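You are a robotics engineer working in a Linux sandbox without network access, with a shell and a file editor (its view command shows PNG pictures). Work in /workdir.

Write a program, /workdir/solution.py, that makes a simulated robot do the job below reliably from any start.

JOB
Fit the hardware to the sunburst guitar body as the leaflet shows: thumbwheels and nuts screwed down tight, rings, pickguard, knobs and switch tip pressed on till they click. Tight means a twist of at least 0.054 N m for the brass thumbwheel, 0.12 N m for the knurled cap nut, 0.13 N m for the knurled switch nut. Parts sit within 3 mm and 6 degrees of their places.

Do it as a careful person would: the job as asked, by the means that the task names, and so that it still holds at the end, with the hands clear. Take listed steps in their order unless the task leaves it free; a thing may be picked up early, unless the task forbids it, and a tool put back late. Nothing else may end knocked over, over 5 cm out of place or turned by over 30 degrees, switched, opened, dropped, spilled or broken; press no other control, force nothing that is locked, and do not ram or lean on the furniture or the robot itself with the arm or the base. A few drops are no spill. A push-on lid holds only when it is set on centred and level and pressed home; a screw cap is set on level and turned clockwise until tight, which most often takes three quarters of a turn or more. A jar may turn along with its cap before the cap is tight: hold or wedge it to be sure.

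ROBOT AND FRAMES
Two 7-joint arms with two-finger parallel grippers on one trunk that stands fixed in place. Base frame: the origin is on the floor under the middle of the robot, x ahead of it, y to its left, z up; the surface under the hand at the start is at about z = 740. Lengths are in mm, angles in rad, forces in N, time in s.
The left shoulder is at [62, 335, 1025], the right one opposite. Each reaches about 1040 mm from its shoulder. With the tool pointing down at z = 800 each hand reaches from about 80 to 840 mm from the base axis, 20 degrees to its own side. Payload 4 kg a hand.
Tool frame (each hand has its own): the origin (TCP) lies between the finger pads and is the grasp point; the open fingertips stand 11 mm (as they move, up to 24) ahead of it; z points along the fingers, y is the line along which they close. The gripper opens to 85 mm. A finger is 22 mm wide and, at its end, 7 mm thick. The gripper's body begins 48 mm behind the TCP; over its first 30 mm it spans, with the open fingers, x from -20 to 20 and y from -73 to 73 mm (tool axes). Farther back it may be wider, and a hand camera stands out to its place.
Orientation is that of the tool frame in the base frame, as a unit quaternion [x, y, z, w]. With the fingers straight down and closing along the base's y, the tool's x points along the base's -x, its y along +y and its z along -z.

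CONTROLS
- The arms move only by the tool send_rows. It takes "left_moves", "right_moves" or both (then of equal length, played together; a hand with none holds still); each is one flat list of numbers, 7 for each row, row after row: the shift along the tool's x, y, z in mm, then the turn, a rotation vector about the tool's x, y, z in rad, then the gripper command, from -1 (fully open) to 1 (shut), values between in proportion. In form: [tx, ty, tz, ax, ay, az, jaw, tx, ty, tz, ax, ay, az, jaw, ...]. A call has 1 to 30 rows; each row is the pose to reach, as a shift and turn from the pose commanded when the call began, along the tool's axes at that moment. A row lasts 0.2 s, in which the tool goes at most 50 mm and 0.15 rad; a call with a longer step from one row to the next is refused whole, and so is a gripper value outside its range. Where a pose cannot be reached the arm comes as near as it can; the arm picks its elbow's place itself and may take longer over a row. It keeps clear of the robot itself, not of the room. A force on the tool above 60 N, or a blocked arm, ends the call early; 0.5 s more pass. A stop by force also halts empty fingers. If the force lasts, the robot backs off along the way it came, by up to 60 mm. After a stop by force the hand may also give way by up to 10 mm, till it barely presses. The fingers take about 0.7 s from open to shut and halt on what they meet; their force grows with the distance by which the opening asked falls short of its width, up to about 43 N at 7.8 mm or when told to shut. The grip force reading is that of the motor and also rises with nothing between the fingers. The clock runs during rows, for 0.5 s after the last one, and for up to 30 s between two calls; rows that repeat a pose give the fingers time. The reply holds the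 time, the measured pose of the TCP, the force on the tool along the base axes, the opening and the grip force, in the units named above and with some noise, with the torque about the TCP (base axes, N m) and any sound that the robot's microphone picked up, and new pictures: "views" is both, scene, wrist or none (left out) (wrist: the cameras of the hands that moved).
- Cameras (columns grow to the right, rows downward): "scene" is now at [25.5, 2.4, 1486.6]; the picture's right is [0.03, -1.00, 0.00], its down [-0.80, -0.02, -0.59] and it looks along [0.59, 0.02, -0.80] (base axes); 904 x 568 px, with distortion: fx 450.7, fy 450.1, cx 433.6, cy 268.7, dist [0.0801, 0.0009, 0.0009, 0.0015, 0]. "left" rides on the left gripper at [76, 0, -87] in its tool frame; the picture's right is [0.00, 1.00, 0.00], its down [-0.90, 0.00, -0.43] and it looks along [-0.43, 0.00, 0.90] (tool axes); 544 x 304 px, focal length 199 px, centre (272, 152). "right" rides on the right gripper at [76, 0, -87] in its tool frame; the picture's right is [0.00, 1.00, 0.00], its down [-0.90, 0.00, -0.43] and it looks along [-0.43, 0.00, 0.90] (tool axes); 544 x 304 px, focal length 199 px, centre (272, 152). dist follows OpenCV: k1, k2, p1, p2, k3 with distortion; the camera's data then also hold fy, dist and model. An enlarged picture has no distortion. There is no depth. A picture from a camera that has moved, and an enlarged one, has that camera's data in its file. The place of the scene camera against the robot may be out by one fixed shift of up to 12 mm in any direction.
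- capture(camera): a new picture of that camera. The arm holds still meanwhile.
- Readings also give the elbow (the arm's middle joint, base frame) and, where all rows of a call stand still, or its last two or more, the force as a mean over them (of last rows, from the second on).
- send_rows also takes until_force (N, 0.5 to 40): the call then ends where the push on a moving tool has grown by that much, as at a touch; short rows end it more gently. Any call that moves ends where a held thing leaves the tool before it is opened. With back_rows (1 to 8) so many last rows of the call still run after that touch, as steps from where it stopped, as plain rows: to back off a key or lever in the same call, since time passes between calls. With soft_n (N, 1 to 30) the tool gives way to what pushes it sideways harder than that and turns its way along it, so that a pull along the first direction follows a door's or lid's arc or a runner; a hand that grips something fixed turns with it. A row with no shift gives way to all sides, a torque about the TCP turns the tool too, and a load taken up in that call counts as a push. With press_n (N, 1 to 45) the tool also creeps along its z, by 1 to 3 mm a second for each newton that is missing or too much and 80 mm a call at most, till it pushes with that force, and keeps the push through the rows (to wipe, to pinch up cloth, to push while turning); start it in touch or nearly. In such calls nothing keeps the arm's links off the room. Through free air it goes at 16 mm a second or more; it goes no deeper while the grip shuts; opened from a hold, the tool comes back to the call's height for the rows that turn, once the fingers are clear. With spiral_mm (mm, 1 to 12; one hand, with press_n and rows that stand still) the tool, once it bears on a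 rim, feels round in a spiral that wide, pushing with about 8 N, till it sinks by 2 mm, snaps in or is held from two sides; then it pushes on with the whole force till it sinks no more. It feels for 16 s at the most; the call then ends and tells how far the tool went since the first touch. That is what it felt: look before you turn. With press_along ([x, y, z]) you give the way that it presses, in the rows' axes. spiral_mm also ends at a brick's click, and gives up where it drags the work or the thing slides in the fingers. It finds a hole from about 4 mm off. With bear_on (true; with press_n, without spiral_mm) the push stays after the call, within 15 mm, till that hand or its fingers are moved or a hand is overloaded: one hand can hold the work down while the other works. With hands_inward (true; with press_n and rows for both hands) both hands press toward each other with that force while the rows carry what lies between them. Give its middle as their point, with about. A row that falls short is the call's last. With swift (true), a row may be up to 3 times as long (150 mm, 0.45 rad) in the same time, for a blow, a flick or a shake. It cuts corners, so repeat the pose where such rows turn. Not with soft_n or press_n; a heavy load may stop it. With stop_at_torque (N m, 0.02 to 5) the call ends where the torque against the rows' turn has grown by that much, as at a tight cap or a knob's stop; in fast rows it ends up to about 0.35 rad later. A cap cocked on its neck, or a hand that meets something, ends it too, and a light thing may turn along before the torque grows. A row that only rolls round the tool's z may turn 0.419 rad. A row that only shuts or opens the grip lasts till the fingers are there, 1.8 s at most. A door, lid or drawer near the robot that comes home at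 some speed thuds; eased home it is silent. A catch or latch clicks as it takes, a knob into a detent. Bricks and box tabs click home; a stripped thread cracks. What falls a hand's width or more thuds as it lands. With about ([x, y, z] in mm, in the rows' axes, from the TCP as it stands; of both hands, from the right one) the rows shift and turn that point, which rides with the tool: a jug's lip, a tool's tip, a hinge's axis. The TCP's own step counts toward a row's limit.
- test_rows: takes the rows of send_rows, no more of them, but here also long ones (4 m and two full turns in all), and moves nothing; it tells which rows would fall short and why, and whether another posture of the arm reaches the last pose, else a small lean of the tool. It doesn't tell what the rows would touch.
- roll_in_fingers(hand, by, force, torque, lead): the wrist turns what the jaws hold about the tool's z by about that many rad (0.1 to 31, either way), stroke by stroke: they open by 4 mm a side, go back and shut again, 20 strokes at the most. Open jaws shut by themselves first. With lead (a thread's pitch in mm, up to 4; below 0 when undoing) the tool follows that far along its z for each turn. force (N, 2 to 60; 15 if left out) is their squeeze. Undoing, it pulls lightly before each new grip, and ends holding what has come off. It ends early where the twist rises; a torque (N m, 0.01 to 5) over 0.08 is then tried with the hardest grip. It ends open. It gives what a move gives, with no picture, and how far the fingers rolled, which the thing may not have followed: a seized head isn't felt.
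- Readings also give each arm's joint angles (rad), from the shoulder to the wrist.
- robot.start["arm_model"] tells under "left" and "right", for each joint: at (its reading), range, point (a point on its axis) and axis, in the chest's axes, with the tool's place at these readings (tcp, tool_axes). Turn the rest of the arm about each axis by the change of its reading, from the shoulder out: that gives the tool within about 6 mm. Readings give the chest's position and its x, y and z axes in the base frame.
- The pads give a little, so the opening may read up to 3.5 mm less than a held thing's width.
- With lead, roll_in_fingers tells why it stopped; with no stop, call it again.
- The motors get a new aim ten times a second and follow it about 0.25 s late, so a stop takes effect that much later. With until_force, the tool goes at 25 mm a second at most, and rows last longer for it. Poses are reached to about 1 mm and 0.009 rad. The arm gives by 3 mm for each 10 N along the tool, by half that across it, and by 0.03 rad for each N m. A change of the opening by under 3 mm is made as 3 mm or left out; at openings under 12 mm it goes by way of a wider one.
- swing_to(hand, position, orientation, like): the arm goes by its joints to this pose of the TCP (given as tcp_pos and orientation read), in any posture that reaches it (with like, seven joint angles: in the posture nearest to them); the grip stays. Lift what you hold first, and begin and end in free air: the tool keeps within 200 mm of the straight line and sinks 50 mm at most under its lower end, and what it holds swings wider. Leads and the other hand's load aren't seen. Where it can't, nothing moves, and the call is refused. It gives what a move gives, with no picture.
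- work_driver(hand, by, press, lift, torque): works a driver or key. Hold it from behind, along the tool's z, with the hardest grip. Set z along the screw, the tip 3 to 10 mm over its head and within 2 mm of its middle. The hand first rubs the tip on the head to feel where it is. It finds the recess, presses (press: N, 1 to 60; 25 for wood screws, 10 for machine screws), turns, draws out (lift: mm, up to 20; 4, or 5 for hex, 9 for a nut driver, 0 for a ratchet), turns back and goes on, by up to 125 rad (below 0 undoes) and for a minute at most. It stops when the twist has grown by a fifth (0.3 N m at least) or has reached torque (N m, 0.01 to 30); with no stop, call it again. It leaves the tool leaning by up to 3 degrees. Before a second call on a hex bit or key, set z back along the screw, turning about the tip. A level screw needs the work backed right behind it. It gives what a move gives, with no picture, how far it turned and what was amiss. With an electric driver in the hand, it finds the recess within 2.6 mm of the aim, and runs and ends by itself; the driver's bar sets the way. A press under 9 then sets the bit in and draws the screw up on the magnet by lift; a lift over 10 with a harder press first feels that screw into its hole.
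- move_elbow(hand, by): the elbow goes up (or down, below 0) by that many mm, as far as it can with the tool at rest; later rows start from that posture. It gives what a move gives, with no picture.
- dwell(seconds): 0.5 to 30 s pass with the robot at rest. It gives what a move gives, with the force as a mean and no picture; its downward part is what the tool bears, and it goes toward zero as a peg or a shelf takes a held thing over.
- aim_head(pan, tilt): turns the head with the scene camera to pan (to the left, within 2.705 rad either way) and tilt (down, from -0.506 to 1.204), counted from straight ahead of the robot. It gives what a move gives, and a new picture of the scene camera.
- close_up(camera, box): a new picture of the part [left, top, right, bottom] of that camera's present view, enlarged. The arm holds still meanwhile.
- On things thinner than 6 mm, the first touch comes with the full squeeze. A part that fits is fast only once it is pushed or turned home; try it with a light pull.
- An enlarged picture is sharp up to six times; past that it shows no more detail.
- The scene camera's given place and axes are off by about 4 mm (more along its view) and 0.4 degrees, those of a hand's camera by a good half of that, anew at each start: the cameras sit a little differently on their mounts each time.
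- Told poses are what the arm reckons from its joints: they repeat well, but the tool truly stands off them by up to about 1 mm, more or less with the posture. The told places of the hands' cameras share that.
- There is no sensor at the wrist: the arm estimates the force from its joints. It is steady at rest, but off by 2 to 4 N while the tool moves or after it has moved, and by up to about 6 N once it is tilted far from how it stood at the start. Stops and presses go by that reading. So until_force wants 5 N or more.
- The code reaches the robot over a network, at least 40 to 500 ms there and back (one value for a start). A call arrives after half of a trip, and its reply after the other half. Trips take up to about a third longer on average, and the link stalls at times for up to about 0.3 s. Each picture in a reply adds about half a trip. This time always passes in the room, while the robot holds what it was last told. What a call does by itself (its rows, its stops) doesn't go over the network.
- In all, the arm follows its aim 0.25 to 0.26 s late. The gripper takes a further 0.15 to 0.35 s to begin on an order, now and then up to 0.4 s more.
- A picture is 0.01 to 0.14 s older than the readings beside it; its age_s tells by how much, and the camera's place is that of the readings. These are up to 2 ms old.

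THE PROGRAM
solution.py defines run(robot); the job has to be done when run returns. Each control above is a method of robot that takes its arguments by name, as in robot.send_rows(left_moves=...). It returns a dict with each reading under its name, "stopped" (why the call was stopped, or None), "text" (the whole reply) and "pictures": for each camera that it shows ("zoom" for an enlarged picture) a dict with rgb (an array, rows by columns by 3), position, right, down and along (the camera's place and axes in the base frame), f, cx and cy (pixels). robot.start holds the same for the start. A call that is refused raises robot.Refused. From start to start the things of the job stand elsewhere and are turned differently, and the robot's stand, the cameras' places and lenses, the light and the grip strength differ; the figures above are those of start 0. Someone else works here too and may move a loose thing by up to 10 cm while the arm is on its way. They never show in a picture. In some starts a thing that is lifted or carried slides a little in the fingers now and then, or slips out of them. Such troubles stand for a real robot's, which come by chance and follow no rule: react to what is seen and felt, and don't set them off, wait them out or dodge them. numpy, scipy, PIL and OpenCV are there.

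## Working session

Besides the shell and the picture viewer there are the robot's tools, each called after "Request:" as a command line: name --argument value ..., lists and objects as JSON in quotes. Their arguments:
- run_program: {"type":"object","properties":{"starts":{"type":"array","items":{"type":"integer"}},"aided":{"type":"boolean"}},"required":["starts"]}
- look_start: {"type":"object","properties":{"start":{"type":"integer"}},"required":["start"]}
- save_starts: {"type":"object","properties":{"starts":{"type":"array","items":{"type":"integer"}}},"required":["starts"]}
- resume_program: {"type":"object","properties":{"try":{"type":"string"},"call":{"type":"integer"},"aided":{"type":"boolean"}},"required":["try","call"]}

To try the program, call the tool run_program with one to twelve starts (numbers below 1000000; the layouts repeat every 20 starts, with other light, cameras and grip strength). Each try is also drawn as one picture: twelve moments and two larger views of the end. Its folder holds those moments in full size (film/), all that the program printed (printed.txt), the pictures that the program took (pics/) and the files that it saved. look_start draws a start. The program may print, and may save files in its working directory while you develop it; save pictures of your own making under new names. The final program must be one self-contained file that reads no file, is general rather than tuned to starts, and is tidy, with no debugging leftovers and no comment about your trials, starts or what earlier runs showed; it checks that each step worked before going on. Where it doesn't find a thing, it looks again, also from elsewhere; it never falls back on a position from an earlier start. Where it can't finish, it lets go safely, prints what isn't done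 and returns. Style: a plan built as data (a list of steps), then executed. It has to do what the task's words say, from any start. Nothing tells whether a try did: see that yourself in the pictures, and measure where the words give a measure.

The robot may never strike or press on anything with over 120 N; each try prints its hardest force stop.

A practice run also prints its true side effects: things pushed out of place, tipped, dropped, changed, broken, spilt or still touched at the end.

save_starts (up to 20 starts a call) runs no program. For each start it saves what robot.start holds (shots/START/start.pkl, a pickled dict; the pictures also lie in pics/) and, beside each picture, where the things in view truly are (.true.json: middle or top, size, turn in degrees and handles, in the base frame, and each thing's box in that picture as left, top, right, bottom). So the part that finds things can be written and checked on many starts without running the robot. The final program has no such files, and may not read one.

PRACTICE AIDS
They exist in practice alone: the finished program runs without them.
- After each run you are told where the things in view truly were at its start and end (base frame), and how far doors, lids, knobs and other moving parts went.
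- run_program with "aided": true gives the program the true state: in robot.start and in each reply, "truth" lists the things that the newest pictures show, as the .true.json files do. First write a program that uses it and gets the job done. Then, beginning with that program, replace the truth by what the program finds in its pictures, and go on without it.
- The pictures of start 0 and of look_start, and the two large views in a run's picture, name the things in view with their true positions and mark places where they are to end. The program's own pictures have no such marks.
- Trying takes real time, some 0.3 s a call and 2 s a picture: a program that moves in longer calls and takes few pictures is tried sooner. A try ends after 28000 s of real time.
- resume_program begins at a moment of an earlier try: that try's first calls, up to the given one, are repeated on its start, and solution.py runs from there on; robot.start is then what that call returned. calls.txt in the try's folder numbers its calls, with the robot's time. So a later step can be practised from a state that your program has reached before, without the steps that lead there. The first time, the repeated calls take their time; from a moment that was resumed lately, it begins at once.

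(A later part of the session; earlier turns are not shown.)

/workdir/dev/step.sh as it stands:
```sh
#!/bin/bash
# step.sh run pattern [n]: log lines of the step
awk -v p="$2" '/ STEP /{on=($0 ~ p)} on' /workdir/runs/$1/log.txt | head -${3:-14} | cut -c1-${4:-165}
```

Request:
run_program --starts '[12,14,6,0,9,17,11,7]'

```text
start 12: the program ran to its end; ended at 595 s after 230 calls; force stops 0; side effects: none; picture: runs/029_start12/film.png
truly, at the start (base frame, mm): chrome pickup middle [372.0, 315.0, 760.0], turned -15.0 degrees; chrome pickup middle [450.0, 416.0, 752.0], turned -27.0 degrees; saddle bridge middle [711.0, -478.0, 747.0], turned -171.0 degrees; tailpiece bar middle [638.0, -460.0, 754.0], turned 48.0 degrees; switch washer middle [510.0, -375.0, 756.0], turned -90.0 degrees; pickup ring middle [358.0, 200.0, 752.0], turned 111.0 degrees; pickup ring middle [495.0, 201.0, 752.0], turned 41.0 degrees; black pickguard middle [626.0, 272.0, 757.0], turned -90.0 degrees; brass thumbwheel middle [450.0, -420.0, 757.0], turned -90.0 degrees; knurled cap nut middle [372.0, -321.0, 746.0], turned -109.0 degrees; brass thumbwheel middle [450.0, -365.0, 757.0], turned -90.0 degrees; knurled cap nut middle [653.0, -396.0, 754.0], turned -69.0 degrees; gold volume knob middle [529.0, -564.0, 748.0], turned 121.0 degrees; gold volume knob middle [310.0, -196.0, 748.0], turned 156.0 degrees; black tone knob middle [429.0, -555.0, 748.0], turned -16.0 degrees; knurled switch nut middle [510.0, -430.0, 758.0], turned -90.0 degrees
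truly, at the end (base frame, mm): chrome pickup middle [372.0, 315.0, 760.0], turned -15.0 degrees; chrome pickup middle [450.0, 416.0, 752.0], turned -27.0 degrees; saddle bridge middle [675.0, -60.0, 747.0], turned -178.0 degrees; tailpiece bar middle [502.0, 51.0, 793.0], turned -90.0 degrees; switch washer middle [510.0, -375.0, 756.0], turned -90.0 degrees; pickup ring middle [358.0, 200.0, 752.0], turned 111.0 degrees; pickup ring middle [495.0, 201.0, 752.0], turned 41.0 degrees; black pickguard middle [626.0, 272.0, 757.0], turned -90.0 degrees; brass thumbwheel middle [450.0, -420.0, 757.0], turned -90.0 degrees; knurled cap nut middle [486.0, 23.0, 793.0], turned -27.0 degrees; brass thumbwheel middle [450.0, -365.0, 757.0], turned -90.0 degrees; knurled cap nut middle [461.0, 50.0, 811.0], turned -4.0 degrees; gold volume knob middle [529.0, -564.0, 748.0], turned 121.0 degrees; gold volume knob middle [310.0, -196.0, 748.0], turned 156.0 degrees; black tone knob middle [429.0, -555.0, 748.0], turned -16.0 degrees; knurled switch nut middle [510.0, -430.0, 758.0], turned -90.0 degrees
bridge: DEV upset drop near [ 75.  -9. 109.]
bridge: no way to take hold of the bridge
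bridge: no way to take hold of the bridge
bridge: no way to take hold of the bridge
bridge: no way to take hold of the bridge
cap nut: DEV upset drop near [-41. 143. 113.]
Stopped: dev limit. Not fitted: thumbwheel, thumbwheel, cap nut, pickup, pickup, pickup ring, pickup ring, pickguard, black knob, gold knob, gold knob, switch washer, switch nut, switch tip.

start 14: the program ran to its end; ended at 665 s after 265 calls; force stops 0; side effects: none; picture: runs/029_start14/film.png
truly, at the start (base frame, mm): chrome pickup middle [322.0, 418.0, 752.0], turned -169.0 degrees; chrome pickup middle [366.0, 320.0, 759.0], turned 88.0 degrees; saddle bridge middle [589.0, -298.0, 755.0], turned 12.0 degrees; tailpiece bar middle [697.0, -319.0, 746.0], turned 134.0 degrees; switch washer middle [460.0, -275.0, 756.0], turned -90.0 degrees; pickup ring middle [542.0, 489.0, 752.0], turned -97.0 degrees; pickup ring middle [518.0, 325.0, 752.0], turned -81.0 degrees; black pickguard middle [649.0, 387.0, 757.0], turned -91.0 degrees; brass thumbwheel middle [400.0, -320.0, 757.0], turned -90.0 degrees; knurled cap nut middle [622.0, -220.0, 746.0], turned -148.0 degrees; brass thumbwheel middle [400.0, -265.0, 757.0], turned -90.0 degrees; knurled cap nut middle [554.0, -387.0, 754.0], turned -167.0 degrees; gold volume knob middle [536.0, -442.0, 748.0], turned 23.0 degrees; gold volume knob middle [470.0, -456.0, 748.0], turned 137.0 degrees; black tone knob middle [259.0, -225.0, 748.0], turned -59.0 degrees; knurled switch nut middle [460.0, -330.0, 758.0], turned -90.0 degrees
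truly, at the end (base frame, mm): chrome pickup middle [322.0, 418.0, 752.0], turned -169.0 degrees; chrome pickup middle [366.0, 320.0, 759.0], turned 88.0 degrees; saddle bridge middle [453.0, 101.0, 795.0], turned -90.0 degrees; tailpiece bar middle [697.0, -319.0, 746.0], turned 134.0 degrees; switch washer middle [460.0, -275.0, 756.0], turned -90.0 degrees; pickup ring middle [542.0, 489.0, 752.0], turned -97.0 degrees; pickup ring middle [518.0, 325.0, 752.0], turned -81.0 degrees; black pickguard middle [649.0, 387.0, 757.0], turned -91.0 degrees; brass thumbwheel middle [400.0, -320.0, 757.0], turned -90.0 degrees; knurled cap nut middle [622.0, -220.0, 746.0], turned -148.0 degrees; brass thumbwheel middle [400.0, -265.0, 757.0], turned -90.0 degrees; knurled cap nut middle [554.0, -387.0, 754.0], turned -167.0 degrees; gold volume knob middle [536.0, -442.0, 748.0], turned 23.0 degrees; gold volume knob middle [470.0, -456.0, 748.0], turned 137.0 degrees; black tone knob middle [351.0, 177.0, 796.0], turned 82.0 degrees; knurled switch nut middle [460.0, -330.0, 758.0], turned -90.0 degrees
bridge: DEV upset drop near [ 45. -72. 108.]
black knob: DEV upset drop near [-148.  -65.   74.]
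switch tip: DEV upset drop near [ 95. -96. 103.]
Stopped: dev limit. Not fitted: thumbwheel, thumbwheel, tailpiece, cap nut, cap nut, pickup, pickup, pickup ring, pickup ring, pickguard, gold knob, gold knob, switch washer, switch nut.

start 6: the program ran to its end; ended at 821 s after 345 calls; force stops 0; side effects: none; picture: runs/029_start6/film.png
truly, at the start (base frame, mm): chrome pickup middle [410.0, 308.0, 760.0], turned -147.0 degrees; chrome pickup middle [496.0, 167.0, 758.0], turned 92.0 degrees; saddle bridge middle [407.0, -365.0, 755.0], turned -39.0 degrees; tailpiece bar middle [830.0, -366.0, 746.0], turned 154.0 degrees; switch washer middle [560.0, -375.0, 756.0], turned -90.0 degrees; pickup ring middle [439.0, 413.0, 744.0], turned 107.0 degrees; pickup ring middle [560.0, 276.0, 752.0], turned 146.0 degrees; black pickguard middle [676.0, 272.0, 757.0], turned -90.0 degrees; brass thumbwheel middle [500.0, -420.0, 757.0], turned -90.0 degrees; knurled cap nut middle [495.0, -590.0, 746.0], turned -7.0 degrees; brass thumbwheel middle [500.0, -365.0, 757.0], turned -90.0 degrees; knurled cap nut middle [662.0, -422.0, 754.0], turned 55.0 degrees; gold volume knob middle [548.0, -587.0, 748.0], turned 87.0 degrees; gold volume knob middle [391.0, -442.0, 752.0], turned -170.0 degrees; black tone knob middle [652.0, -576.0, 748.0], turned -4.0 degrees; knurled switch nut middle [560.0, -430.0, 758.0], turned -90.0 degrees
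truly, at the end (base frame, mm): chrome pickup middle [503.0, 26.0, 802.0], turned -90.0 degrees; chrome pickup middle [552.0, -55.0, 786.0], turned 90.0 degrees; saddle bridge middle [551.0, 0.0, 795.0], turned -89.0 degrees; tailpiece bar middle [830.0, -366.0, 746.0], turned 154.0 degrees; switch washer middle [559.0, -376.0, 756.0], turned -90.0 degrees; pickup ring middle [439.0, 413.0, 744.0], turned 107.0 degrees; pickup ring middle [560.0, 276.0, 752.0], turned 146.0 degrees; black pickguard middle [676.0, 272.0, 757.0], turned -90.0 degrees; brass thumbwheel middle [500.0, -422.0, 757.0], turned -90.0 degrees; knurled cap nut middle [495.0, -590.0, 746.0], turned -7.0 degrees; brass thumbwheel middle [516.0, -348.0, 750.0], turned 13.0 degrees; knurled cap nut middle [662.0, -423.0, 754.0], turned 55.0 degrees; gold volume knob middle [548.0, -587.0, 748.0], turned 87.0 degrees; gold volume knob middle [391.0, -442.0, 752.0], turned -171.0 degrees; black tone knob middle [652.0, -576.0, 748.0], turned -4.0 degrees; knurled switch nut middle [560.0, -431.0, 758.0], turned -90.0 degrees
bridge: DEV upset drop near [-46.  41. 119.]
While getting clear: the right arm fell short
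While getting clear: the right arm fell short
While getting clear: the right arm fell short
bridge: the right arm fell short
While getting clear: the right arm fell short
thumbwheel: the right arm fell short
While getting clear: send_rows was refused: row 1 steps farther than a row can; nothing moved
thumbwheel: the thumbwheel could not be brought onto its seat
thumbwheel: the fingers met something over the thumbwheel
pickup: DEV upset drop near [-55. 134. 105.]
Stopped: dev limit. Not fitted: thumbwheel, tailpiece, cap nut, cap nut, pickup, pickup ring, pickup ring, pickguard, black knob, gold knob, gold knob, switch washer, switch nut, switch tip.

start 0: the program ran to its end; ended at 664 s after 294 calls; force stops 0; side effects: none; picture: runs/029_start0/film.png
truly, at the start (base frame, mm): chrome pickup middle [799.0, 328.0, 752.0], turned 19.0 degrees; chrome pickup middle [433.0, 298.0, 760.0], turned -8.0 degrees; saddle bridge middle [666.0, -414.0, 754.0], turned 66.0 degrees; tailpiece bar middle [645.0, -316.0, 754.0], turned 47.0 degrees; switch washer middle [555.0, -276.0, 756.0], turned -90.0 degrees; pickup ring middle [497.0, 506.0, 748.0], turned -125.0 degrees; pickup ring middle [416.0, 410.0, 752.0], turned 101.0 degrees; black pickguard middle [676.0, 372.0, 757.0], turned -90.0 degrees; brass thumbwheel middle [495.0, -321.0, 757.0], turned -90.0 degrees; knurled cap nut middle [614.0, -249.0, 754.0], turned -97.0 degrees; brass thumbwheel middle [495.0, -266.0, 757.0], turned -90.0 degrees; knurled cap nut middle [525.0, -489.0, 746.0], turned -45.0 degrees; gold volume knob middle [409.0, -470.0, 748.0], turned 134.0 degrees; gold volume knob middle [388.0, -313.0, 753.0], turned -102.0 degrees; black tone knob middle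 [659.0, -470.0, 748.0], turned -1.0 degrees; knurled switch nut middle [555.0, -331.0, 758.0], turned -90.0 degrees
truly, at the end (base frame, mm): chrome pickup middle [799.0, 328.0, 752.0], turned 19.0 degrees; chrome pickup middle [433.0, 298.0, 760.0], turned -8.0 degrees; saddle bridge middle [554.0, 102.0, 795.0], turned -90.0 degrees; tailpiece bar middle [645.0, -316.0, 754.0], turned 47.0 degrees; switch washer middle [555.0, -276.0, 756.0], turned -90.0 degrees; pickup ring middle [554.0, 50.0, 795.0], turned -90.0 degrees; pickup ring middle [534.0, 68.0, 789.0], turned 86.0 degrees; black pickguard middle [676.0, 372.0, 757.0], turned -90.0 degrees; brass thumbwheel middle [495.0, -321.0, 757.0], turned -90.0 degrees; knurled cap nut middle [614.0, -249.0, 754.0], turned -97.0 degrees; brass thumbwheel middle [495.0, -266.0, 757.0], turned -90.0 degrees; knurled cap nut middle [525.0, -489.0, 746.0], turned -45.0 degrees; gold volume knob middle [409.0, -470.0, 748.0], turned 134.0 degrees; gold volume knob middle [388.0, -314.0, 753.0], turned -103.0 degrees; black tone knob middle [659.0, -470.0, 748.0], turned -1.0 degrees; knurled switch nut middle [555.0, -331.0, 758.0], turned -90.0 degrees
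bridge: DEV upset drop near [ 31.  76. 117.]
pickup ring: DEV upset drop near [ 14. 110. 117.]
Stopped: dev limit. Not fitted: thumbwheel, thumbwheel, tailpiece, cap nut, cap nut, pickup, pickup, pickup ring, pickguard, black knob, gold knob, gold knob, switch washer, switch nut.

start 9: the program ran to its end; ended at 511 s after 235 calls; force stops 0; side effects: none; picture: runs/029_start9/film.png
truly, at the start (base frame, mm): chrome pickup middle [362.0, 421.0, 760.0], turned 144.0 degrees; chrome pickup middle [538.0, 382.0, 760.0], turned 0.0 degrees; saddle bridge middle [634.0, -365.0, 755.0], turned -9.0 degrees; tailpiece bar middle [757.0, -371.0, 746.0], turned -38.0 degrees; switch washer middle [510.0, -325.0, 756.0], turned -90.0 degrees; pickup ring middle [715.0, 251.0, 744.0], turned 33.0 degrees; pickup ring middle [466.0, 356.0, 752.0], turned -170.0 degrees; black pickguard middle [607.0, 339.0, 757.0], turned -92.0 degrees; brass thumbwheel middle [450.0, -370.0, 757.0], turned -90.0 degrees; knurled cap nut middle [341.0, -373.0, 749.0], turned -28.0 degrees; brass thumbwheel middle [450.0, -315.0, 757.0], turned -90.0 degrees; knurled cap nut middle [456.0, -503.0, 746.0], turned -161.0 degrees; gold volume knob middle [369.0, -518.0, 748.0], turned -130.0 degrees; gold volume knob middle [513.0, -434.0, 756.0], turned -75.0 degrees; black tone knob middle [506.0, -489.0, 748.0], turned 9.0 degrees; knurled switch nut middle [510.0, -380.0, 758.0], turned -90.0 degrees
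truly, at the end (base frame, mm): chrome pickup middle [362.0, 421.0, 760.0], turned 144.0 degrees; chrome pickup middle [538.0, 382.0, 760.0], turned 0.0 degrees; saddle bridge middle [503.0, 51.0, 795.0], turned 91.0 degrees; tailpiece bar middle [757.0, -371.0, 746.0], turned -38.0 degrees; switch washer middle [510.0, -325.0, 756.0], turned -90.0 degrees; pickup ring middle [715.0, 251.0, 744.0], turned 33.0 degrees; pickup ring middle [466.0, 356.0, 752.0], turned -170.0 degrees; black pickguard middle [607.0, 339.0, 757.0], turned -92.0 degrees; brass thumbwheel middle [450.0, -370.0, 757.0], turned -90.0 degrees; knurled cap nut middle [341.0, -373.0, 749.0], turned -28.0 degrees; brass thumbwheel middle [450.0, -315.0, 757.0], turned -90.0 degrees; knurled cap nut middle [456.0, -503.0, 746.0], turned -161.0 degrees; gold volume knob middle [357.0, 51.0, 797.0], turned 158.0 degrees; gold volume knob middle [390.0, 71.0, 796.0], turned -47.0 degrees; black tone knob middle [506.0, -489.0, 748.0], turned 9.0 degrees; knurled switch nut middle [589.0, -165.0, 796.0], turned -15.0 degrees
bridge: DEV upset drop near [ 12.  29. 107.]
switch nut: DEV upset drop near [  64. -151.   96.]
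gold knob: DEV upset drop near [-142.   88.  113.]
Stopped: dev limit. Not fitted: thumbwheel, thumbwheel, tailpiece, cap nut, cap nut, pickup, pickup, pickup ring, pickup ring, pickguard, black knob, gold knob, switch washer, switch tip.

start 17: the program ran to its end; ended at 594 s after 259 calls; force stops 0; side effects: none; picture: runs/029_start17/film.png
truly, at the start (base frame, mm): chrome pickup middle [602.0, 300.0, 760.0], turned -15.0 degrees; chrome pickup middle [513.0, 274.0, 760.0], turned 0.0 degrees; saddle bridge middle [689.0, -372.0, 747.0], turned 86.0 degrees; tailpiece bar middle [747.0, -560.0, 754.0], turned 77.0 degrees; switch washer middle [669.0, -429.0, 756.0], turned -91.0 degrees; pickup ring middle [703.0, 341.0, 750.0], turned 14.0 degrees; pickup ring middle [658.0, 125.0, 751.0], turned 87.0 degrees; black pickguard middle [780.0, 224.0, 757.0], turned -89.0 degrees; brass thumbwheel middle [608.0, -473.0, 757.0], turned -91.0 degrees; knurled cap nut middle [826.0, -451.0, 754.0], turned -17.0 degrees; brass thumbwheel middle [609.0, -418.0, 757.0], turned -91.0 degrees; knurled cap nut middle [734.0, -421.0, 754.0], turned -72.0 degrees; gold volume knob middle [570.0, -536.0, 756.0], turned -14.0 degrees; gold volume knob middle [664.0, -628.0, 748.0], turned -49.0 degrees; black tone knob middle [485.0, -421.0, 748.0], turned -50.0 degrees; knurled switch nut middle [668.0, -484.0, 758.0], turned -91.0 degrees
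truly, at the end (base frame, mm): chrome pickup middle [602.0, 300.0, 760.0], turned -15.0 degrees; chrome pickup middle [513.0, 274.0, 760.0], turned 0.0 degrees; saddle bridge middle [652.0, -49.0, 795.0], turned -90.0 degrees; tailpiece bar middle [652.0, 1.0, 793.0], turned 90.0 degrees; switch washer middle [669.0, -429.0, 756.0], turned -91.0 degrees; pickup ring middle [703.0, 341.0, 750.0], turned 14.0 degrees; pickup ring middle [658.0, 125.0, 751.0], turned 87.0 degrees; black pickguard middle [780.0, 224.0, 757.0], turned -89.0 degrees; brass thumbwheel middle [608.0, -473.0, 757.0], turned -91.0 degrees; knurled cap nut middle [694.0, 1.0, 811.0], turned -53.0 degrees; brass thumbwheel middle [609.0, -418.0, 757.0], turned -91.0 degrees; knurled cap nut middle [706.0, -259.0, 791.0], turned 111.0 degrees; gold volume knob middle [570.0, -536.0, 756.0], turned -14.0 degrees; gold volume knob middle [664.0, -628.0, 748.0], turned -49.0 degrees; black tone knob middle [485.0, -421.0, 748.0], turned -50.0 degrees; knurled switch nut middle [668.0, -484.0, 758.0], turned -91.0 degrees
bridge: DEV upset drop near [ -7.  69. 116.]
bridge: the fingers closed to 9.2 mm, not on the bridge
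tailpiece: DEV upset drop near [  72. -147.   90.]
cap nut: DEV upset drop near [  54. -108.  105.]
Stopped: dev limit. Not fitted: thumbwheel, thumbwheel, cap nut, pickup, pickup, pickup ring, pickup ring, pickguard, black knob, gold knob, gold knob, switch washer, switch nut, switch tip.

start 11: the program ran to its end; ended at 1116 s after 430 calls; force stops 0; side effects: none; picture: runs/029_start11/film.png
truly, at the start (base frame, mm): chrome pickup middle [299.0, 487.0, 757.0], turned 64.0 degrees; chrome pickup middle [370.0, 373.0, 760.0], turned 5.0 degrees; saddle bridge middle [466.0, -448.0, 747.0], turned 104.0 degrees; tailpiece bar middle [587.0, -362.0, 754.0], turned -1.0 degrees; switch washer middle [460.0, -275.0, 756.0], turned -90.0 degrees; pickup ring middle [460.0, 503.0, 749.0], turned 5.0 degrees; pickup ring middle [459.0, 304.0, 752.0], turned -107.0 degrees; black pickguard middle [576.0, 372.0, 757.0], turned -90.0 degrees; brass thumbwheel middle [400.0, -320.0, 757.0], turned -90.0 degrees; knurled cap nut middle [346.0, -482.0, 746.0], turned -77.0 degrees; brass thumbwheel middle [400.0, -265.0, 757.0], turned -90.0 degrees; knurled cap nut middle [684.0, -329.0, 746.0], turned 45.0 degrees; gold volume knob middle [301.0, -274.0, 756.0], turned 75.0 degrees; gold volume knob middle [266.0, -97.0, 748.0], turned -121.0 degrees; black tone knob middle [388.0, -465.0, 748.0], turned -15.0 degrees; knurled switch nut middle [460.0, -330.0, 758.0], turned -90.0 degrees
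truly, at the end (base frame, mm): chrome pickup middle [299.0, 487.0, 757.0], turned 64.0 degrees; chrome pickup middle [370.0, 373.0, 760.0], turned 5.0 degrees; saddle bridge middle [453.0, 101.0, 795.0], turned -90.0 degrees; tailpiece bar middle [590.0, -364.0, 754.0], turned 1.0 degrees; switch washer middle [613.0, -154.0, 744.0], turned -26.0 degrees; pickup ring middle [460.0, 503.0, 749.0], turned 5.0 degrees; pickup ring middle [459.0, 304.0, 752.0], turned -107.0 degrees; black pickguard middle [576.0, 372.0, 757.0], turned -90.0 degrees; brass thumbwheel middle [402.0, -328.0, 757.0], turned -88.0 degrees; knurled cap nut middle [346.0, -482.0, 746.0], turned -77.0 degrees; brass thumbwheel middle [401.0, -273.0, 757.0], turned -88.0 degrees; knurled cap nut middle [684.0, -329.0, 746.0], turned 45.0 degrees; gold volume knob middle [302.0, -285.0, 756.0], turned 76.0 degrees; gold volume knob middle [266.0, -97.0, 748.0], turned -121.0 degrees; black tone knob middle [388.0, -465.0, 748.0], turned -15.0 degrees; knurled switch nut middle [463.0, -336.0, 758.0], turned -88.0 degrees
switch tip: the switch tip slipped from the fingers
switch tip: the switch tip was not found
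bridge: DEV upset drop near [-27.  61. 108.]
switch washer: DEV upset drop near [  87. -155.  113.]
switch washer: the fingers met something over the switch washer
switch washer: the fingers met something over the switch washer
switch washer: the fingers met something over the switch washer
switch washer: the fingers met something over the switch washer
switch washer: the fingers met something over the switch washer
switch washer: the fingers met something over the switch washer
Stopped: dev limit. Not fitted: thumbwheel, thumbwheel, tailpiece, cap nut, cap nut, pickup, pickup, pickup ring, pickup ring, pickguard, black knob, gold knob, gold knob, switch nut.

start 7: the program ran to its end; ended at 428 s after 171 calls; force stops 0; side effects: none; picture: runs/029_start7/film.png
truly, at the start (base frame, mm): chrome pickup middle [491.0, 478.0, 760.0], turned 46.0 degrees; chrome pickup middle [543.0, 302.0, 760.0], turned -23.0 degrees; saddle bridge middle [697.0, -384.0, 755.0], turned 5.0 degrees; tailpiece bar middle [883.0, -218.0, 746.0], turned -89.0 degrees; switch washer middle [660.0, -275.0, 756.0], turned -90.0 degrees; pickup ring middle [663.0, 461.0, 752.0], turned 37.0 degrees; pickup ring middle [647.0, 337.0, 752.0], turned -92.0 degrees; black pickguard middle [759.0, 375.0, 757.0], turned -92.0 degrees; brass thumbwheel middle [600.0, -320.0, 757.0], turned -90.0 degrees; knurled cap nut middle [486.0, -385.0, 746.0], turned -117.0 degrees; brass thumbwheel middle [600.0, -265.0, 757.0], turned -90.0 degrees; knurled cap nut middle [918.0, -297.0, 746.0], turned 4.0 degrees; gold volume knob middle [470.0, -333.0, 748.0], turned 160.0 degrees; gold volume knob middle [632.0, -433.0, 748.0], turned -162.0 degrees; black tone knob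 middle [503.0, -482.0, 748.0], turned 76.0 degrees; knurled switch nut middle [660.0, -330.0, 758.0], turned -90.0 degrees
truly, at the end (base frame, mm): chrome pickup middle [491.0, 478.0, 760.0], turned 46.0 degrees; chrome pickup middle [543.0, 302.0, 760.0], turned -23.0 degrees; saddle bridge middle [651.0, 101.0, 795.0], turned 91.0 degrees; tailpiece bar middle [883.0, -218.0, 746.0], turned -89.0 degrees; switch washer middle [660.0, -275.0, 756.0], turned -90.0 degrees; pickup ring middle [663.0, 461.0, 752.0], turned 37.0 degrees; pickup ring middle [647.0, 337.0, 752.0], turned -92.0 degrees; black pickguard middle [759.0, 375.0, 757.0], turned -92.0 degrees; brass thumbwheel middle [600.0, -320.0, 757.0], turned -90.0 degrees; knurled cap nut middle [692.0, 151.0, 811.0], turned -95.0 degrees; brass thumbwheel middle [600.0, -265.0, 757.0], turned -90.0 degrees; knurled cap nut middle [610.0, 150.0, 811.0], turned 7.0 degrees; gold volume knob middle [470.0, -333.0, 748.0], turned 160.0 degrees; gold volume knob middle [632.0, -433.0, 748.0], turned -162.0 degrees; black tone knob middle [503.0, -482.0, 748.0], turned 76.0 degrees; knurled switch nut middle [660.0, -330.0, 758.0], turned -90.0 degrees
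bridge: DEV upset drop near [  34. -148.  112.]
Stopped: dev limit. Not fitted: thumbwheel, thumbwheel, tailpiece, pickup, pickup, pickup ring, pickup ring, pickguard, black knob, gold knob, gold knob, switch washer, switch nut, switch tip.
```

```bash
cd /workdir/dev; grep -h RESULT ../runs/029_*/log.txt | tr '\n' ';'; echo; ./step.sh 029_start6 "bridge" 60 210; ./step.sh 029_start6 "thumb" 40 210
```

```text
[136 357s] RESULT ok bridge u 302;[170 416s] RESULT ok switch tip n 59;[291 658s] RESULT ok pickup ring u 242;[177 460s] RESULT FAILED switch tip n;[290 738s] RESULT ok bridge u 277;[430 1116s] RESULT FAILED switch washer u;[59 130s] RESULT ok tailpiece n 69;[171 485s] RESULT FAILED bridge u;[227 588s] RESULT ok cap nut u 103;[96 246s] RESULT ok bridge u 185;[170 416s] RESULT ok black knob u 170;[262 658s] RESULT ok switch tip u 242;[134 360s] RESULT ok bridge u 301;[200 485s] RESULT ok tailpiece u 124;[256 587s] RESULT ok cap nut u 103;[131 347s] RESULT ok bridge u 284;[286 700s] RESULT FAILED thumbwheel u;[342 814s] RESULT ok pickup u 114;[55 148s] RESULT ok cap nut n 88;[107 269s] RESULT ok cap nut n 121;[168 419s] RESULT ok bridge u 151;[111 278s] RESULT ok bridge u 219;[177 407s] RESULT ok switch nut u 129;[232 504s] RESULT ok gold knob u 98;
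[23 64s] STEP bridge (0, 101) real 131
[33 83s]    locate bridge [ 407.5 -364.8  748.2] t0 off [ 2. -0.  0.] sup 0.67 7s
[33 83s]    plan direct right cost 0.22 w 13/4 tips [ 0.  -0.   1.8] pitch 0 pick tilt 0 4s
[36 91s]    pick shift [ 0.36 -0.16 -0.04] turn [-0.1 -0.  -0. ] sup 0.78
[44 116s] !! TROUBLE DEV upset drop near [-46.  41. 119.]
[46 119s]     r  [509.7 -60.  858.1] F [1.7, -1.3, 2.9] w 34.90 el 904 ['right hand OOR: row 1 (row 1: joint 6, 7 at its end (1 is at the shoulder); short by 8.0 mm and 0.035 rad)']
[47 120s]     r  [509.5 -63.9 859.4] F [1.6, -1.4, 2.7] w 34.90 el 905 ['right hand OOR: row 1 (row 1: joint 6, 7 at its end (1 is at the shoulder); short by 29.0 mm and 0.122 rad)']
[47 120s] !! TROUBLE the right arm fell short
[49 123s]     r  [509.6 -63.9 860.7] F [1.1, -2.2, 2.2] w 42.90 el 906 ['right hand OOR: row 1 (row 1: joint 6, 7 at its end (1 is at the shoulder); short by 6.0 mm and 0.035 rad)']
[50 124s]     r  [509.4 -68.  861.6] F [2.1, -2.5, 2.4] w 42.90 el 908 ['right hand OOR: row 1 (row 1: joint 6, 7 at its end (1 is at the shoulder); short by 30.0 mm and 0.105 rad)']
[50 124s] !! TROUBLE the right arm fell short
[53 128s]     r  [508.5 -68.7 862.7] F [2.0, -1.3, 3.8] w 50.90 el 907 ['right hand OOR: row 1 (row 1: joint 6, 7 at its end (1 is at the shoulder); short by 37.0 mm and 0.122 rad)']
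[53 128s] !! TROUBLE the right arm fell short
[55 131s]     r  [509.6 -68.4 863.9] F [2.0, -1.4, 3.4] w 84.80 el 910 ['right hand OOR: row 1 (row 1: joint 6, 7 at its end (1 is at the shoulder); short by 5.0 mm and 0.105 rad)']
[55 131s] !! TROUBLE the right arm fell short
[58 135s]     r  [508.1 -78.4 867.8] F [2.6, 0.9, 2.0] w 84.80 el 914 ['right hand OOR: row 1 (row 1: joint 6, 7 at its end (1 is at the shoulder); short by 31.0 mm and 0.07 rad)']
[58 135s] !! TROUBLE the right arm fell short
[71 161s]    follow_body shift [ 0.08 -0.16  0.22] turn [-0. -0.  0.] sup 0.74
[75 168s]    locate bridge [ 401.7 -349.2  740. ] t0 off [-6. 16. -8.] sup 0.12 5s
[79 178s]    locate bridge [ 402.7 -349.6  740. ] t0 off [-5. 15. -8.] sup 0.09 42s
[82 200s]    spot_parts bridg[-23  49] 4s
[86 211s]    locate bridge [541.7 -46.9 784.9] t0 off [11.  4. 11.] sup 0.35 5s
[90 222s]    locate bridge [531.3 -53.5 791.9] t90 off [ 1. -1. 11.] sup 0.64 60s
[90 222s]    plan RELAY [ -79.8 -361.8   15.3] t42 right cost 2.73 w 13/4 tips [-1.9  0.   6.6] pitch 90 pick tilt 0 18s
[93 260s]    pick shift [-1.2   1.48  0.29] turn [ 0.1 -0.  -0. ] sup 0.83
[100 277s]    refit_held d [ 0.02 -1.59  1.96] turn [ 0.1  0.1 -0. ] sup 0.60 1s
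[110 299s]    locate bridge [ 474.7 -460.4  748. ] t9 off [ 2.  2. -0.] sup 0.71 3s
[110 299s]    plan direct right cost 0.49 w 13/4 tips [ 0.  -0.   1.8] pitch 0 pick tilt 3 1s
[113 308s]    pick shift [-0.2  -0.52 -0.06] turn [-0.1  0.1  0.1] sup 0.74
[123 331s]    sight_seat shift [-0.02  0.29  0.6 ] turn [-0.   0.  -0.2] sup 0.73
[124 331s]    refit_held d [ 0.21 -0.11 -0.  ] turn [ 0.   0.  -0.1] sup 0.75 0s
[129 343s]     r until7 [552.6   1.  819.6] F [1.4, -1.0, -1.4] w 13.10 el 1130 
[131 347s] RESULT ok bridge u 284
[131 347s] STEP thumbwheel (-37, 101) real 729
[143 369s]    locate thumbwheel [ 500.5 -365.   755. ] t0 off [ 2. -1. -0.] sup 0.63 1s
[143 369s]    plan direct right cost 0.24 w 18/4 tips [ 0.  -0.  -3.5] pitch 0 pick tilt 0 2s
[146 374s]    pick shift [-0.05  0.02 -0.06] turn [ 0. -0.  0.] sup 0.87
[153 397s]     r  [506.9 -53.5 855. ] F [4.2, -1.1, 4.0] w 17.90 el 859 ["right hand OOR: row 12 (row 12: the arm would meet the robot's body; short by 15.0 mm and 0.052 rad)"]
[153 397s] !! TROUBLE the right arm fell short
[155 401s]     r  [ 502.5 -238.5  835.2] F [0.0, -1.4, 1.5] w 17.90 el 961 ['right hand OOR: row 9 (row 9: joint 6, 7 at its end (1 is at the shoulder); short by 1.0 mm and 0.122 rad)']
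[156 401s] !! TROUBLE send_rows was refused: row 1 steps farther than a row can; nothing moved
[157 403s]     r  [ 500.4 -238.1  842. ] F [0.6, -1.8, 0.8] w 17.90 el 966 ['right hand OOR: row 2 (row 2: joint 6, 7 at its end (1 is at the shoulder); short by 9.0 mm and 0.0 rad)']
[165 422s]    refit_held d [ 0.31 -1.3   0.  ] turn [-0.  0.  0.] sup 0.64 0s
[167 427s]     r until6 [ 501.3 -362.8  780.1] F [-1.3, -1.4, 1.0] w 17.60 el 1350 ['stop 10 : the force on the tool changed by as much as was as']
[175 442s]    follow_body shift [ 0.34  0.16 -0.09] turn [-0. -0.  0.] sup 0.71
[179 449s]    locate thumbwheel [ 500.7 -364.6  758.4] t41 off [1. 1. 3.] sup 0.70 1s
[183 457s]    locate thumbwheel [ 500.8 -364.7  758.3] t42 off [1. 1. 3.] sup 0.71 3s
[183 457s]    plan direct right cost 0.87 w 18/4 tips [ 0.  -1.5 -3.2] pitch 12 pick tilt 30 2s
[186 466s]    pick shift [-0.11  0.15 -0.02] turn [-0.  0. -0.] sup 0.69
[195 484s]    sight_seat shift [-0.58 -0.45 -0.42] turn [-0. -0. -0.] sup 0.75
[196 484s]    refit_held d [-0.19 -0.82  0.  ] turn [-0.  0. -0.] sup 0.65 0s
[201 495s]     r until7 [510.4   1.2 822.6] F [0.7, -1.1, 1.8] w 17.90 el 1336 ['stop 11 : the force on the tool changed by as much as was as']
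[202 512s]     r press9 [510.8  -0.2 821.2] F [-5.1, 3.4, 6.3] w 17.60 el 1336 ['the right : [0.0, -1.7, -0.9]']
[208 521s]    sight_seat shift [-1.49 -0.76  0.24] turn [ 0. -0.  0.] sup 0.56
[209 521s]    refit_held d [ 0.14 -0.67  0.  ] turn [ 0.  0. -0.] sup 0.59 0s
[214 532s]     r until7 [509.7  -0.1 821.2] F [0.5, -0.2, 0.1] w 17.60 el 1337 ['stop 12 : the force on the tool changed by as much as was as']
[215 549s]     r press9 [509.7   0.2 819.7] F [-1.2, -3.6, 5.8] w 17.60 el 1335 ['the right : [0.2, 0.4, -1.4]']
[221 558s]    sight_seat shift [-0.12 -0.48  0.02] turn [-0. -0. -0.] sup 0.74
[222 558s]    refit_held d [0.07 0.38 0.88] turn [14.5 -0.1 -0. ] sup 0.70 0s
[227 569s]     r until7 [514.4  -0.2 822.6] F [0.0, -0.1, 1.5] w 17.60 el 1306 ['stop 11 : the force on the tool changed by as much as was as']
[228 576s]     r press9 [513.7  -0.8 822. ] F [0.3, -1.0, 0.6] w 17.60 el 1312 ['the right : [-0.7, -1.1, -0.4]', 'stop 8 : it sank and bears again, or is held from two sides;']
[230 580s] !! TROUBLE the thumbwheel could not be brought onto its seat
[233 585s]    refit_held d [-0.25 -0.18 -0.  ] turn [ 0. -0.  0.] sup 0.74 0s
[235 590s]     r until6 [ 510.9 -354.1  783.8] F [0.0, -2.1, 3.3] w 17.60 el 1224 ['stop 6 : the force on the tool changed by as much as was ask']
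[243 605s]    follow_body shift [ 1.35  0.78 -0.33] turn [-0.  -0.   0.5] sup 0.72
[247 610s]    inspect shift [-0.47  2.69  4.93] turn [-0.  0.  0.] sup 0.26
[251 615s]    follow_body shift [-0.04 -0.29 -0.02] turn [-0. -0.  0.] sup 0.74
[255 622s]    inspect shift [ 2.94 -2.17  6.2 ] turn [-0. -0.  0.] sup 0.29
[259 627s]    locate thumbwheel [532.5   2.2 788.9] t0 off [18.  2. -4.] sup 0.00 4s
[263 638s]    locate thumbwheel [519.7   2.6 793. ] t0 off [5. 3. 0.] sup 0.00 8s
[267 652s]    locate thumbwheel [ 502.6 -367.8  754.4] t49 off [-0. -3. -4.] sup 0.22 2s
[271 661s]    locate thumbwheel [ 516.2 -351.1  755.4] t0 off [15. 13. -2.] sup 0.19 3s
[274 667s]    spot_parts thumb[ -41 -244] 1s
```

```bash
cd /workdir/dev; ./step.sh 029_start11 "tip" 50 200; ./step.sh 029_start12 "bridge" 16 200; ./step.sh 029_start17 "bridge" 30 200
```

```text
[25 59s] STEP switch tip (85.8, -115) real 132
[35 75s]    locate switch tip [ 595.6 -268.5  753.4] t87 off [ 3. -1. -3.] sup 0.42 3s
[39 85s]    locate switch tip [ 595.3 -267.8  752.6] t84 off [ 1.  0. -3.] sup 0.48 7s
[39 85s]    plan RELAY [-119.3 -166.7   10. ] t42 right cost 4.36 w 12/4 tips [ 0.  -3.5  9.5] pitch 80 pick tilt 4 9s
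[42 108s]    pick shift [ 0.12 -0.58  0.1 ] turn [ 0.  0. -0.] sup 0.51
[49 121s]    refit_held d [-0.3  -1.56  0.9 ] turn [-4.5  0.  -0. ] sup 0.62 0s
[58 137s]    locate switch tip [ 334.  -165.2  748.7] t88 off [-6.  9. -2.] sup 0.53 2s
[62 145s]    locate switch tip [ 333.8 -165.   748.2] t87 off [-3.  4. -3.] sup 0.38 5s
[62 145s]    plan RELAY [-117.5 -168.     9.3] t34 left cost 5.31 w 12/4 tips [ 0.  -0.7  5. ] pitch 80 pick tilt 7 15s
[70 180s]    pick shift [0.   0.12 0.14] turn [-0.  0.  0.] sup 0.44
[77 195s]    refit_held d [ 0.36  0.6  -0.  ] turn [-0.  0. -0.] sup 0.40 0s
[86 211s]    locate switch tip [ 335.2 -167.7  748.1] t86 off [ 9.  0. -3.] sup 0.50 5s
[90 219s]    locate switch tip [ 335.1 -167.5  748. ] t85 off [ 5.  0. -3.] sup 0.40 10s
[90 219s]    plan direct left cost 3.09 w 12/2 tips [-0.  -2.   2.8] pitch 65 pick tilt 23 13s
[93 238s]    pick shift [ 0.49 -0.5   0.3 ] turn [ 0.1 -0.   0. ] sup 0.57
[98 247s]     l  [ 346.2 -176.1  800. ] F [-0.1, 0.9, -0.3] w 0.00 el 1178 ['stop 2 : the held thing left the tool; the commanded pose is']
[98 247s] !! TROUBLE the switch tip slipped from the fingers
[99 248s]     l  [ 346.3 -176.2  800.1] F [-0.1, 0.9, -0.3] w 8.00 el 1178 ['heard: thud']
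[105 262s]    follow_body shift [-0.33 -0.36 -0.17] turn [ 0.   0.  -0.1] sup 0.64
[109 267s]    locate switch tip [ 339.6 -173.   759.9] t180 off [-4. -5.  3.] sup 0.07 4s
[113 275s]    locate switch tip [ 337.1 -153.6  743. ] t0 off [-6. 14.  3.] sup 0.06 13s
[116 283s]    spot_parts tip[ -53 -265] 4s
[120 291s]    locate switch tip [ 400.5 -265.7  761.9] t146 off [ 3.  4. -2.] sup 0.24 3s
[124 300s]    locate switch tip [ 402.9 -264.5  765. ] t180 off [3. 1. 0.] sup 0.18 8s
[127 307s]    spot_parts tip[ 147 -126] 2s
[131 316s]    locate switch tip [ 592.4 -128.7  759.9] t180 off [-8. -3.  0.] sup 0.09 15s
[135 333s]    locate switch tip [ 592.6 -129.   759.9] t180 off [-8. -3.  0.] sup 0.08 20s
[138 357s]    spot_parts tip[ -53 -319] 2s
[142 363s]    locate switch tip [ 400.3 -321.1  762.7] t148 off [ 4.  1. -1.] sup 0.23 3s
[146 371s]    locate switch tip [ 402.5 -320.6  765. ] t180 off [ 3. -2.  0.] sup 0.17 3s
[152 385s]    spot_parts tip[-135   33] 1s
[156 392s]    locate switch tip [325.2  47.2 805.9] t180 off [ 7. 14. 46.] sup 0.09 7s
[160 405s]    locate switch tip [325.3  47.4 805.7] t180 off [ 8. 14. 46.] sup 0.08 25s
[166 439s]    spot_parts tip[-204 -486] 1s
[170 446s]    locate switch tip [ 251.6 -496.6  756.9] t180 off [  3. -11.  -0.] sup 0.10 3s
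[174 453s]    locate switch tip [ 251.8 -496.8  756.9] t180 off [  3. -11.  -0.] sup 0.11 4s
[174 453s] !! TROUBLE the switch tip was not found
[177 460s] !! TROUBLE the switch tip could not be fitted
[177 460s] RESULT FAILED switch tip n
[59 130s] STEP bridge (0, 101) real 283
[66 140s]    locate bridge [ 711.1 -477.9  740.1] t0 off [ 2. -3.  0.] sup 0.68 1s
[66 140s]    plan direct right cost 0.21 w 13/4 tips [ 0.  -0.   1.8] pitch 0 pick tilt 0 1s
[69 146s]    pick shift [ 0.13 -0.5  -0.02] turn [0.1 0.  0.3] sup 0.74
[78 172s] !! TROUBLE DEV upset drop near [ 75.  -9. 109.]
[93 204s]    follow_body shift [-0.26  0.28 -0.18] turn [-0.  -0.   0.2] sup 0.76
[97 211s]    locate bridge [ 691.2 -481.3  740. ] t0 off [-20.  -3.  -0.] sup 0.04 4s
[101 217s]    locate bridge [ 691.3 -481.5  740. ] t0 off [-20.  -4.  -0.] sup 0.04 20s
[104 231s]    spot_parts bridg[  4 311] 2s
[108 240s]    locate bridge [513.  221.8 741.7] t29 off [ 4.  8. -7.] sup 0.33 2s
[112 248s]    locate bridge [505.6 215.4 753.3] t157 off [-1.  1. -7.] sup 0.35 33s
[112 248s] !! TROUBLE no way to take hold of the bridge
[119 288s]    follow_body shift [ 0.12  0.08 -0.02] turn [ 0.  0. -0.] sup 0.72
[123 294s]    locate bridge [515.6 222.2 748.3] t29 off [5. 4. 7.] sup 0.31 2s
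[127 302s]    locate bridge [507.4 216.2 757.4] t155 off [-1. -0.  4.] sup 0.31 12s
[130 319s]    spot_parts bridg[-28 286] 3s
[23 59s] STEP bridge (0, 101) real 131
[33 76s]    locate bridge [ 689.1 -371.6  739.8] t0 off [ 5.  1. -0.] sup 0.65 6s
[33 76s]    plan direct right cost 0.96 w 5/4 tips [ 0.  -0.   9.2] pitch 0 pick tilt 0 5s
[36 86s]    pick shift [-0.29 -0.01 -0.  ] turn [-0. -0. -0.] sup 0.75
[43 104s] !! TROUBLE DEV upset drop near [ -7.  69. 116.]
[51 118s]    follow_body shift [ 0.03 -0.49 -0.37] turn [0. 0. 0.] sup 0.73
[55 123s]    locate bridge [ 685.4 -354.1  740. ] t0 off [-4. 17. -0.] sup 0.17 3s
[59 132s]    locate bridge [ 689.4 -354.9  753.2] t180 off [ 0. 17. -0.] sup 0.15 32s
[62 154s]    spot_parts bridg[-22  96] 6s
[66 163s]    locate bridge [648.3 -47.8 785.1] t0 off [18.  5.  0.] sup 0.28 8s
[70 174s]    locate bridge [639.9 -58.6 791.6] t88 off [-1. -2.  0.] sup 0.61 46s
[70 174s]    plan RELAY [-88.4 325.5  15.3] t42 left cost 2.80 w 13/4 tips [-1.9  0.   6.6] pitch 90 pick tilt 2 31s
[74 213s]    pick shift [-0.69 -0.21 -0.55] turn [ 0.   0.1 -0.1] sup 0.79
[77 219s] !! TROUBLE the fingers closed to 9.2 mm, not on the bridge
[84 233s]    follow_body shift [-0.21  0.06 -0.24] turn [0. 0. 0.] sup 0.71
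[88 237s]    locate bridge [638.2 -55.6 787.2] t37 off [-1.  0.  1.] sup 0.45 7s
[92 248s]    locate bridge [638.7 -58.8 791.5] t90 off [-1. -0. -0.] sup 0.66 39s
[92 248s]    plan RELAY [-88.4 325.5  15.3] t42 left cost 3.05 w 13/4 tips [ -1.9 -20.    6.6] pitch 90 pick tilt 0 18s
[96 287s]    pick shift [-0.3   0.09 -0.03] turn [-0.  0. -0.] sup 0.79
[103 304s]    refit_held d [ 0.05 12.89 -1.86] turn [-3.8 -0.1 -0.1] sup 0.60 0s
[114 326s]    locate bridge [566.3 162.2 747.6] t0 off [  4. -14.  -0.] sup 0.69 2s
[114 326s]    plan direct left cost 0.33 w 13/4 tips [ 0.  -0.   1.8] pitch 0 pick tilt 0 0s
[117 331s]    pick shift [-0.11  0.03 -0.04] turn [ 0.1 -0.  -0.1] sup 0.75
[126 347s]    sight_seat shift [ 0.16  0.09 -0.85] turn [0. 0. 0.] sup 0.64
[127 347s]    refit_held d [ 0.01 -0.4   0.  ] turn [-0.   0.   0.2] sup 0.74 0s
[132 357s]     l until7 [653.5 -48.5 818.7] F [0.1, 0.8, 0.6] w 12.90 el 1161 
[134 360s] RESULT ok bridge u 301
```

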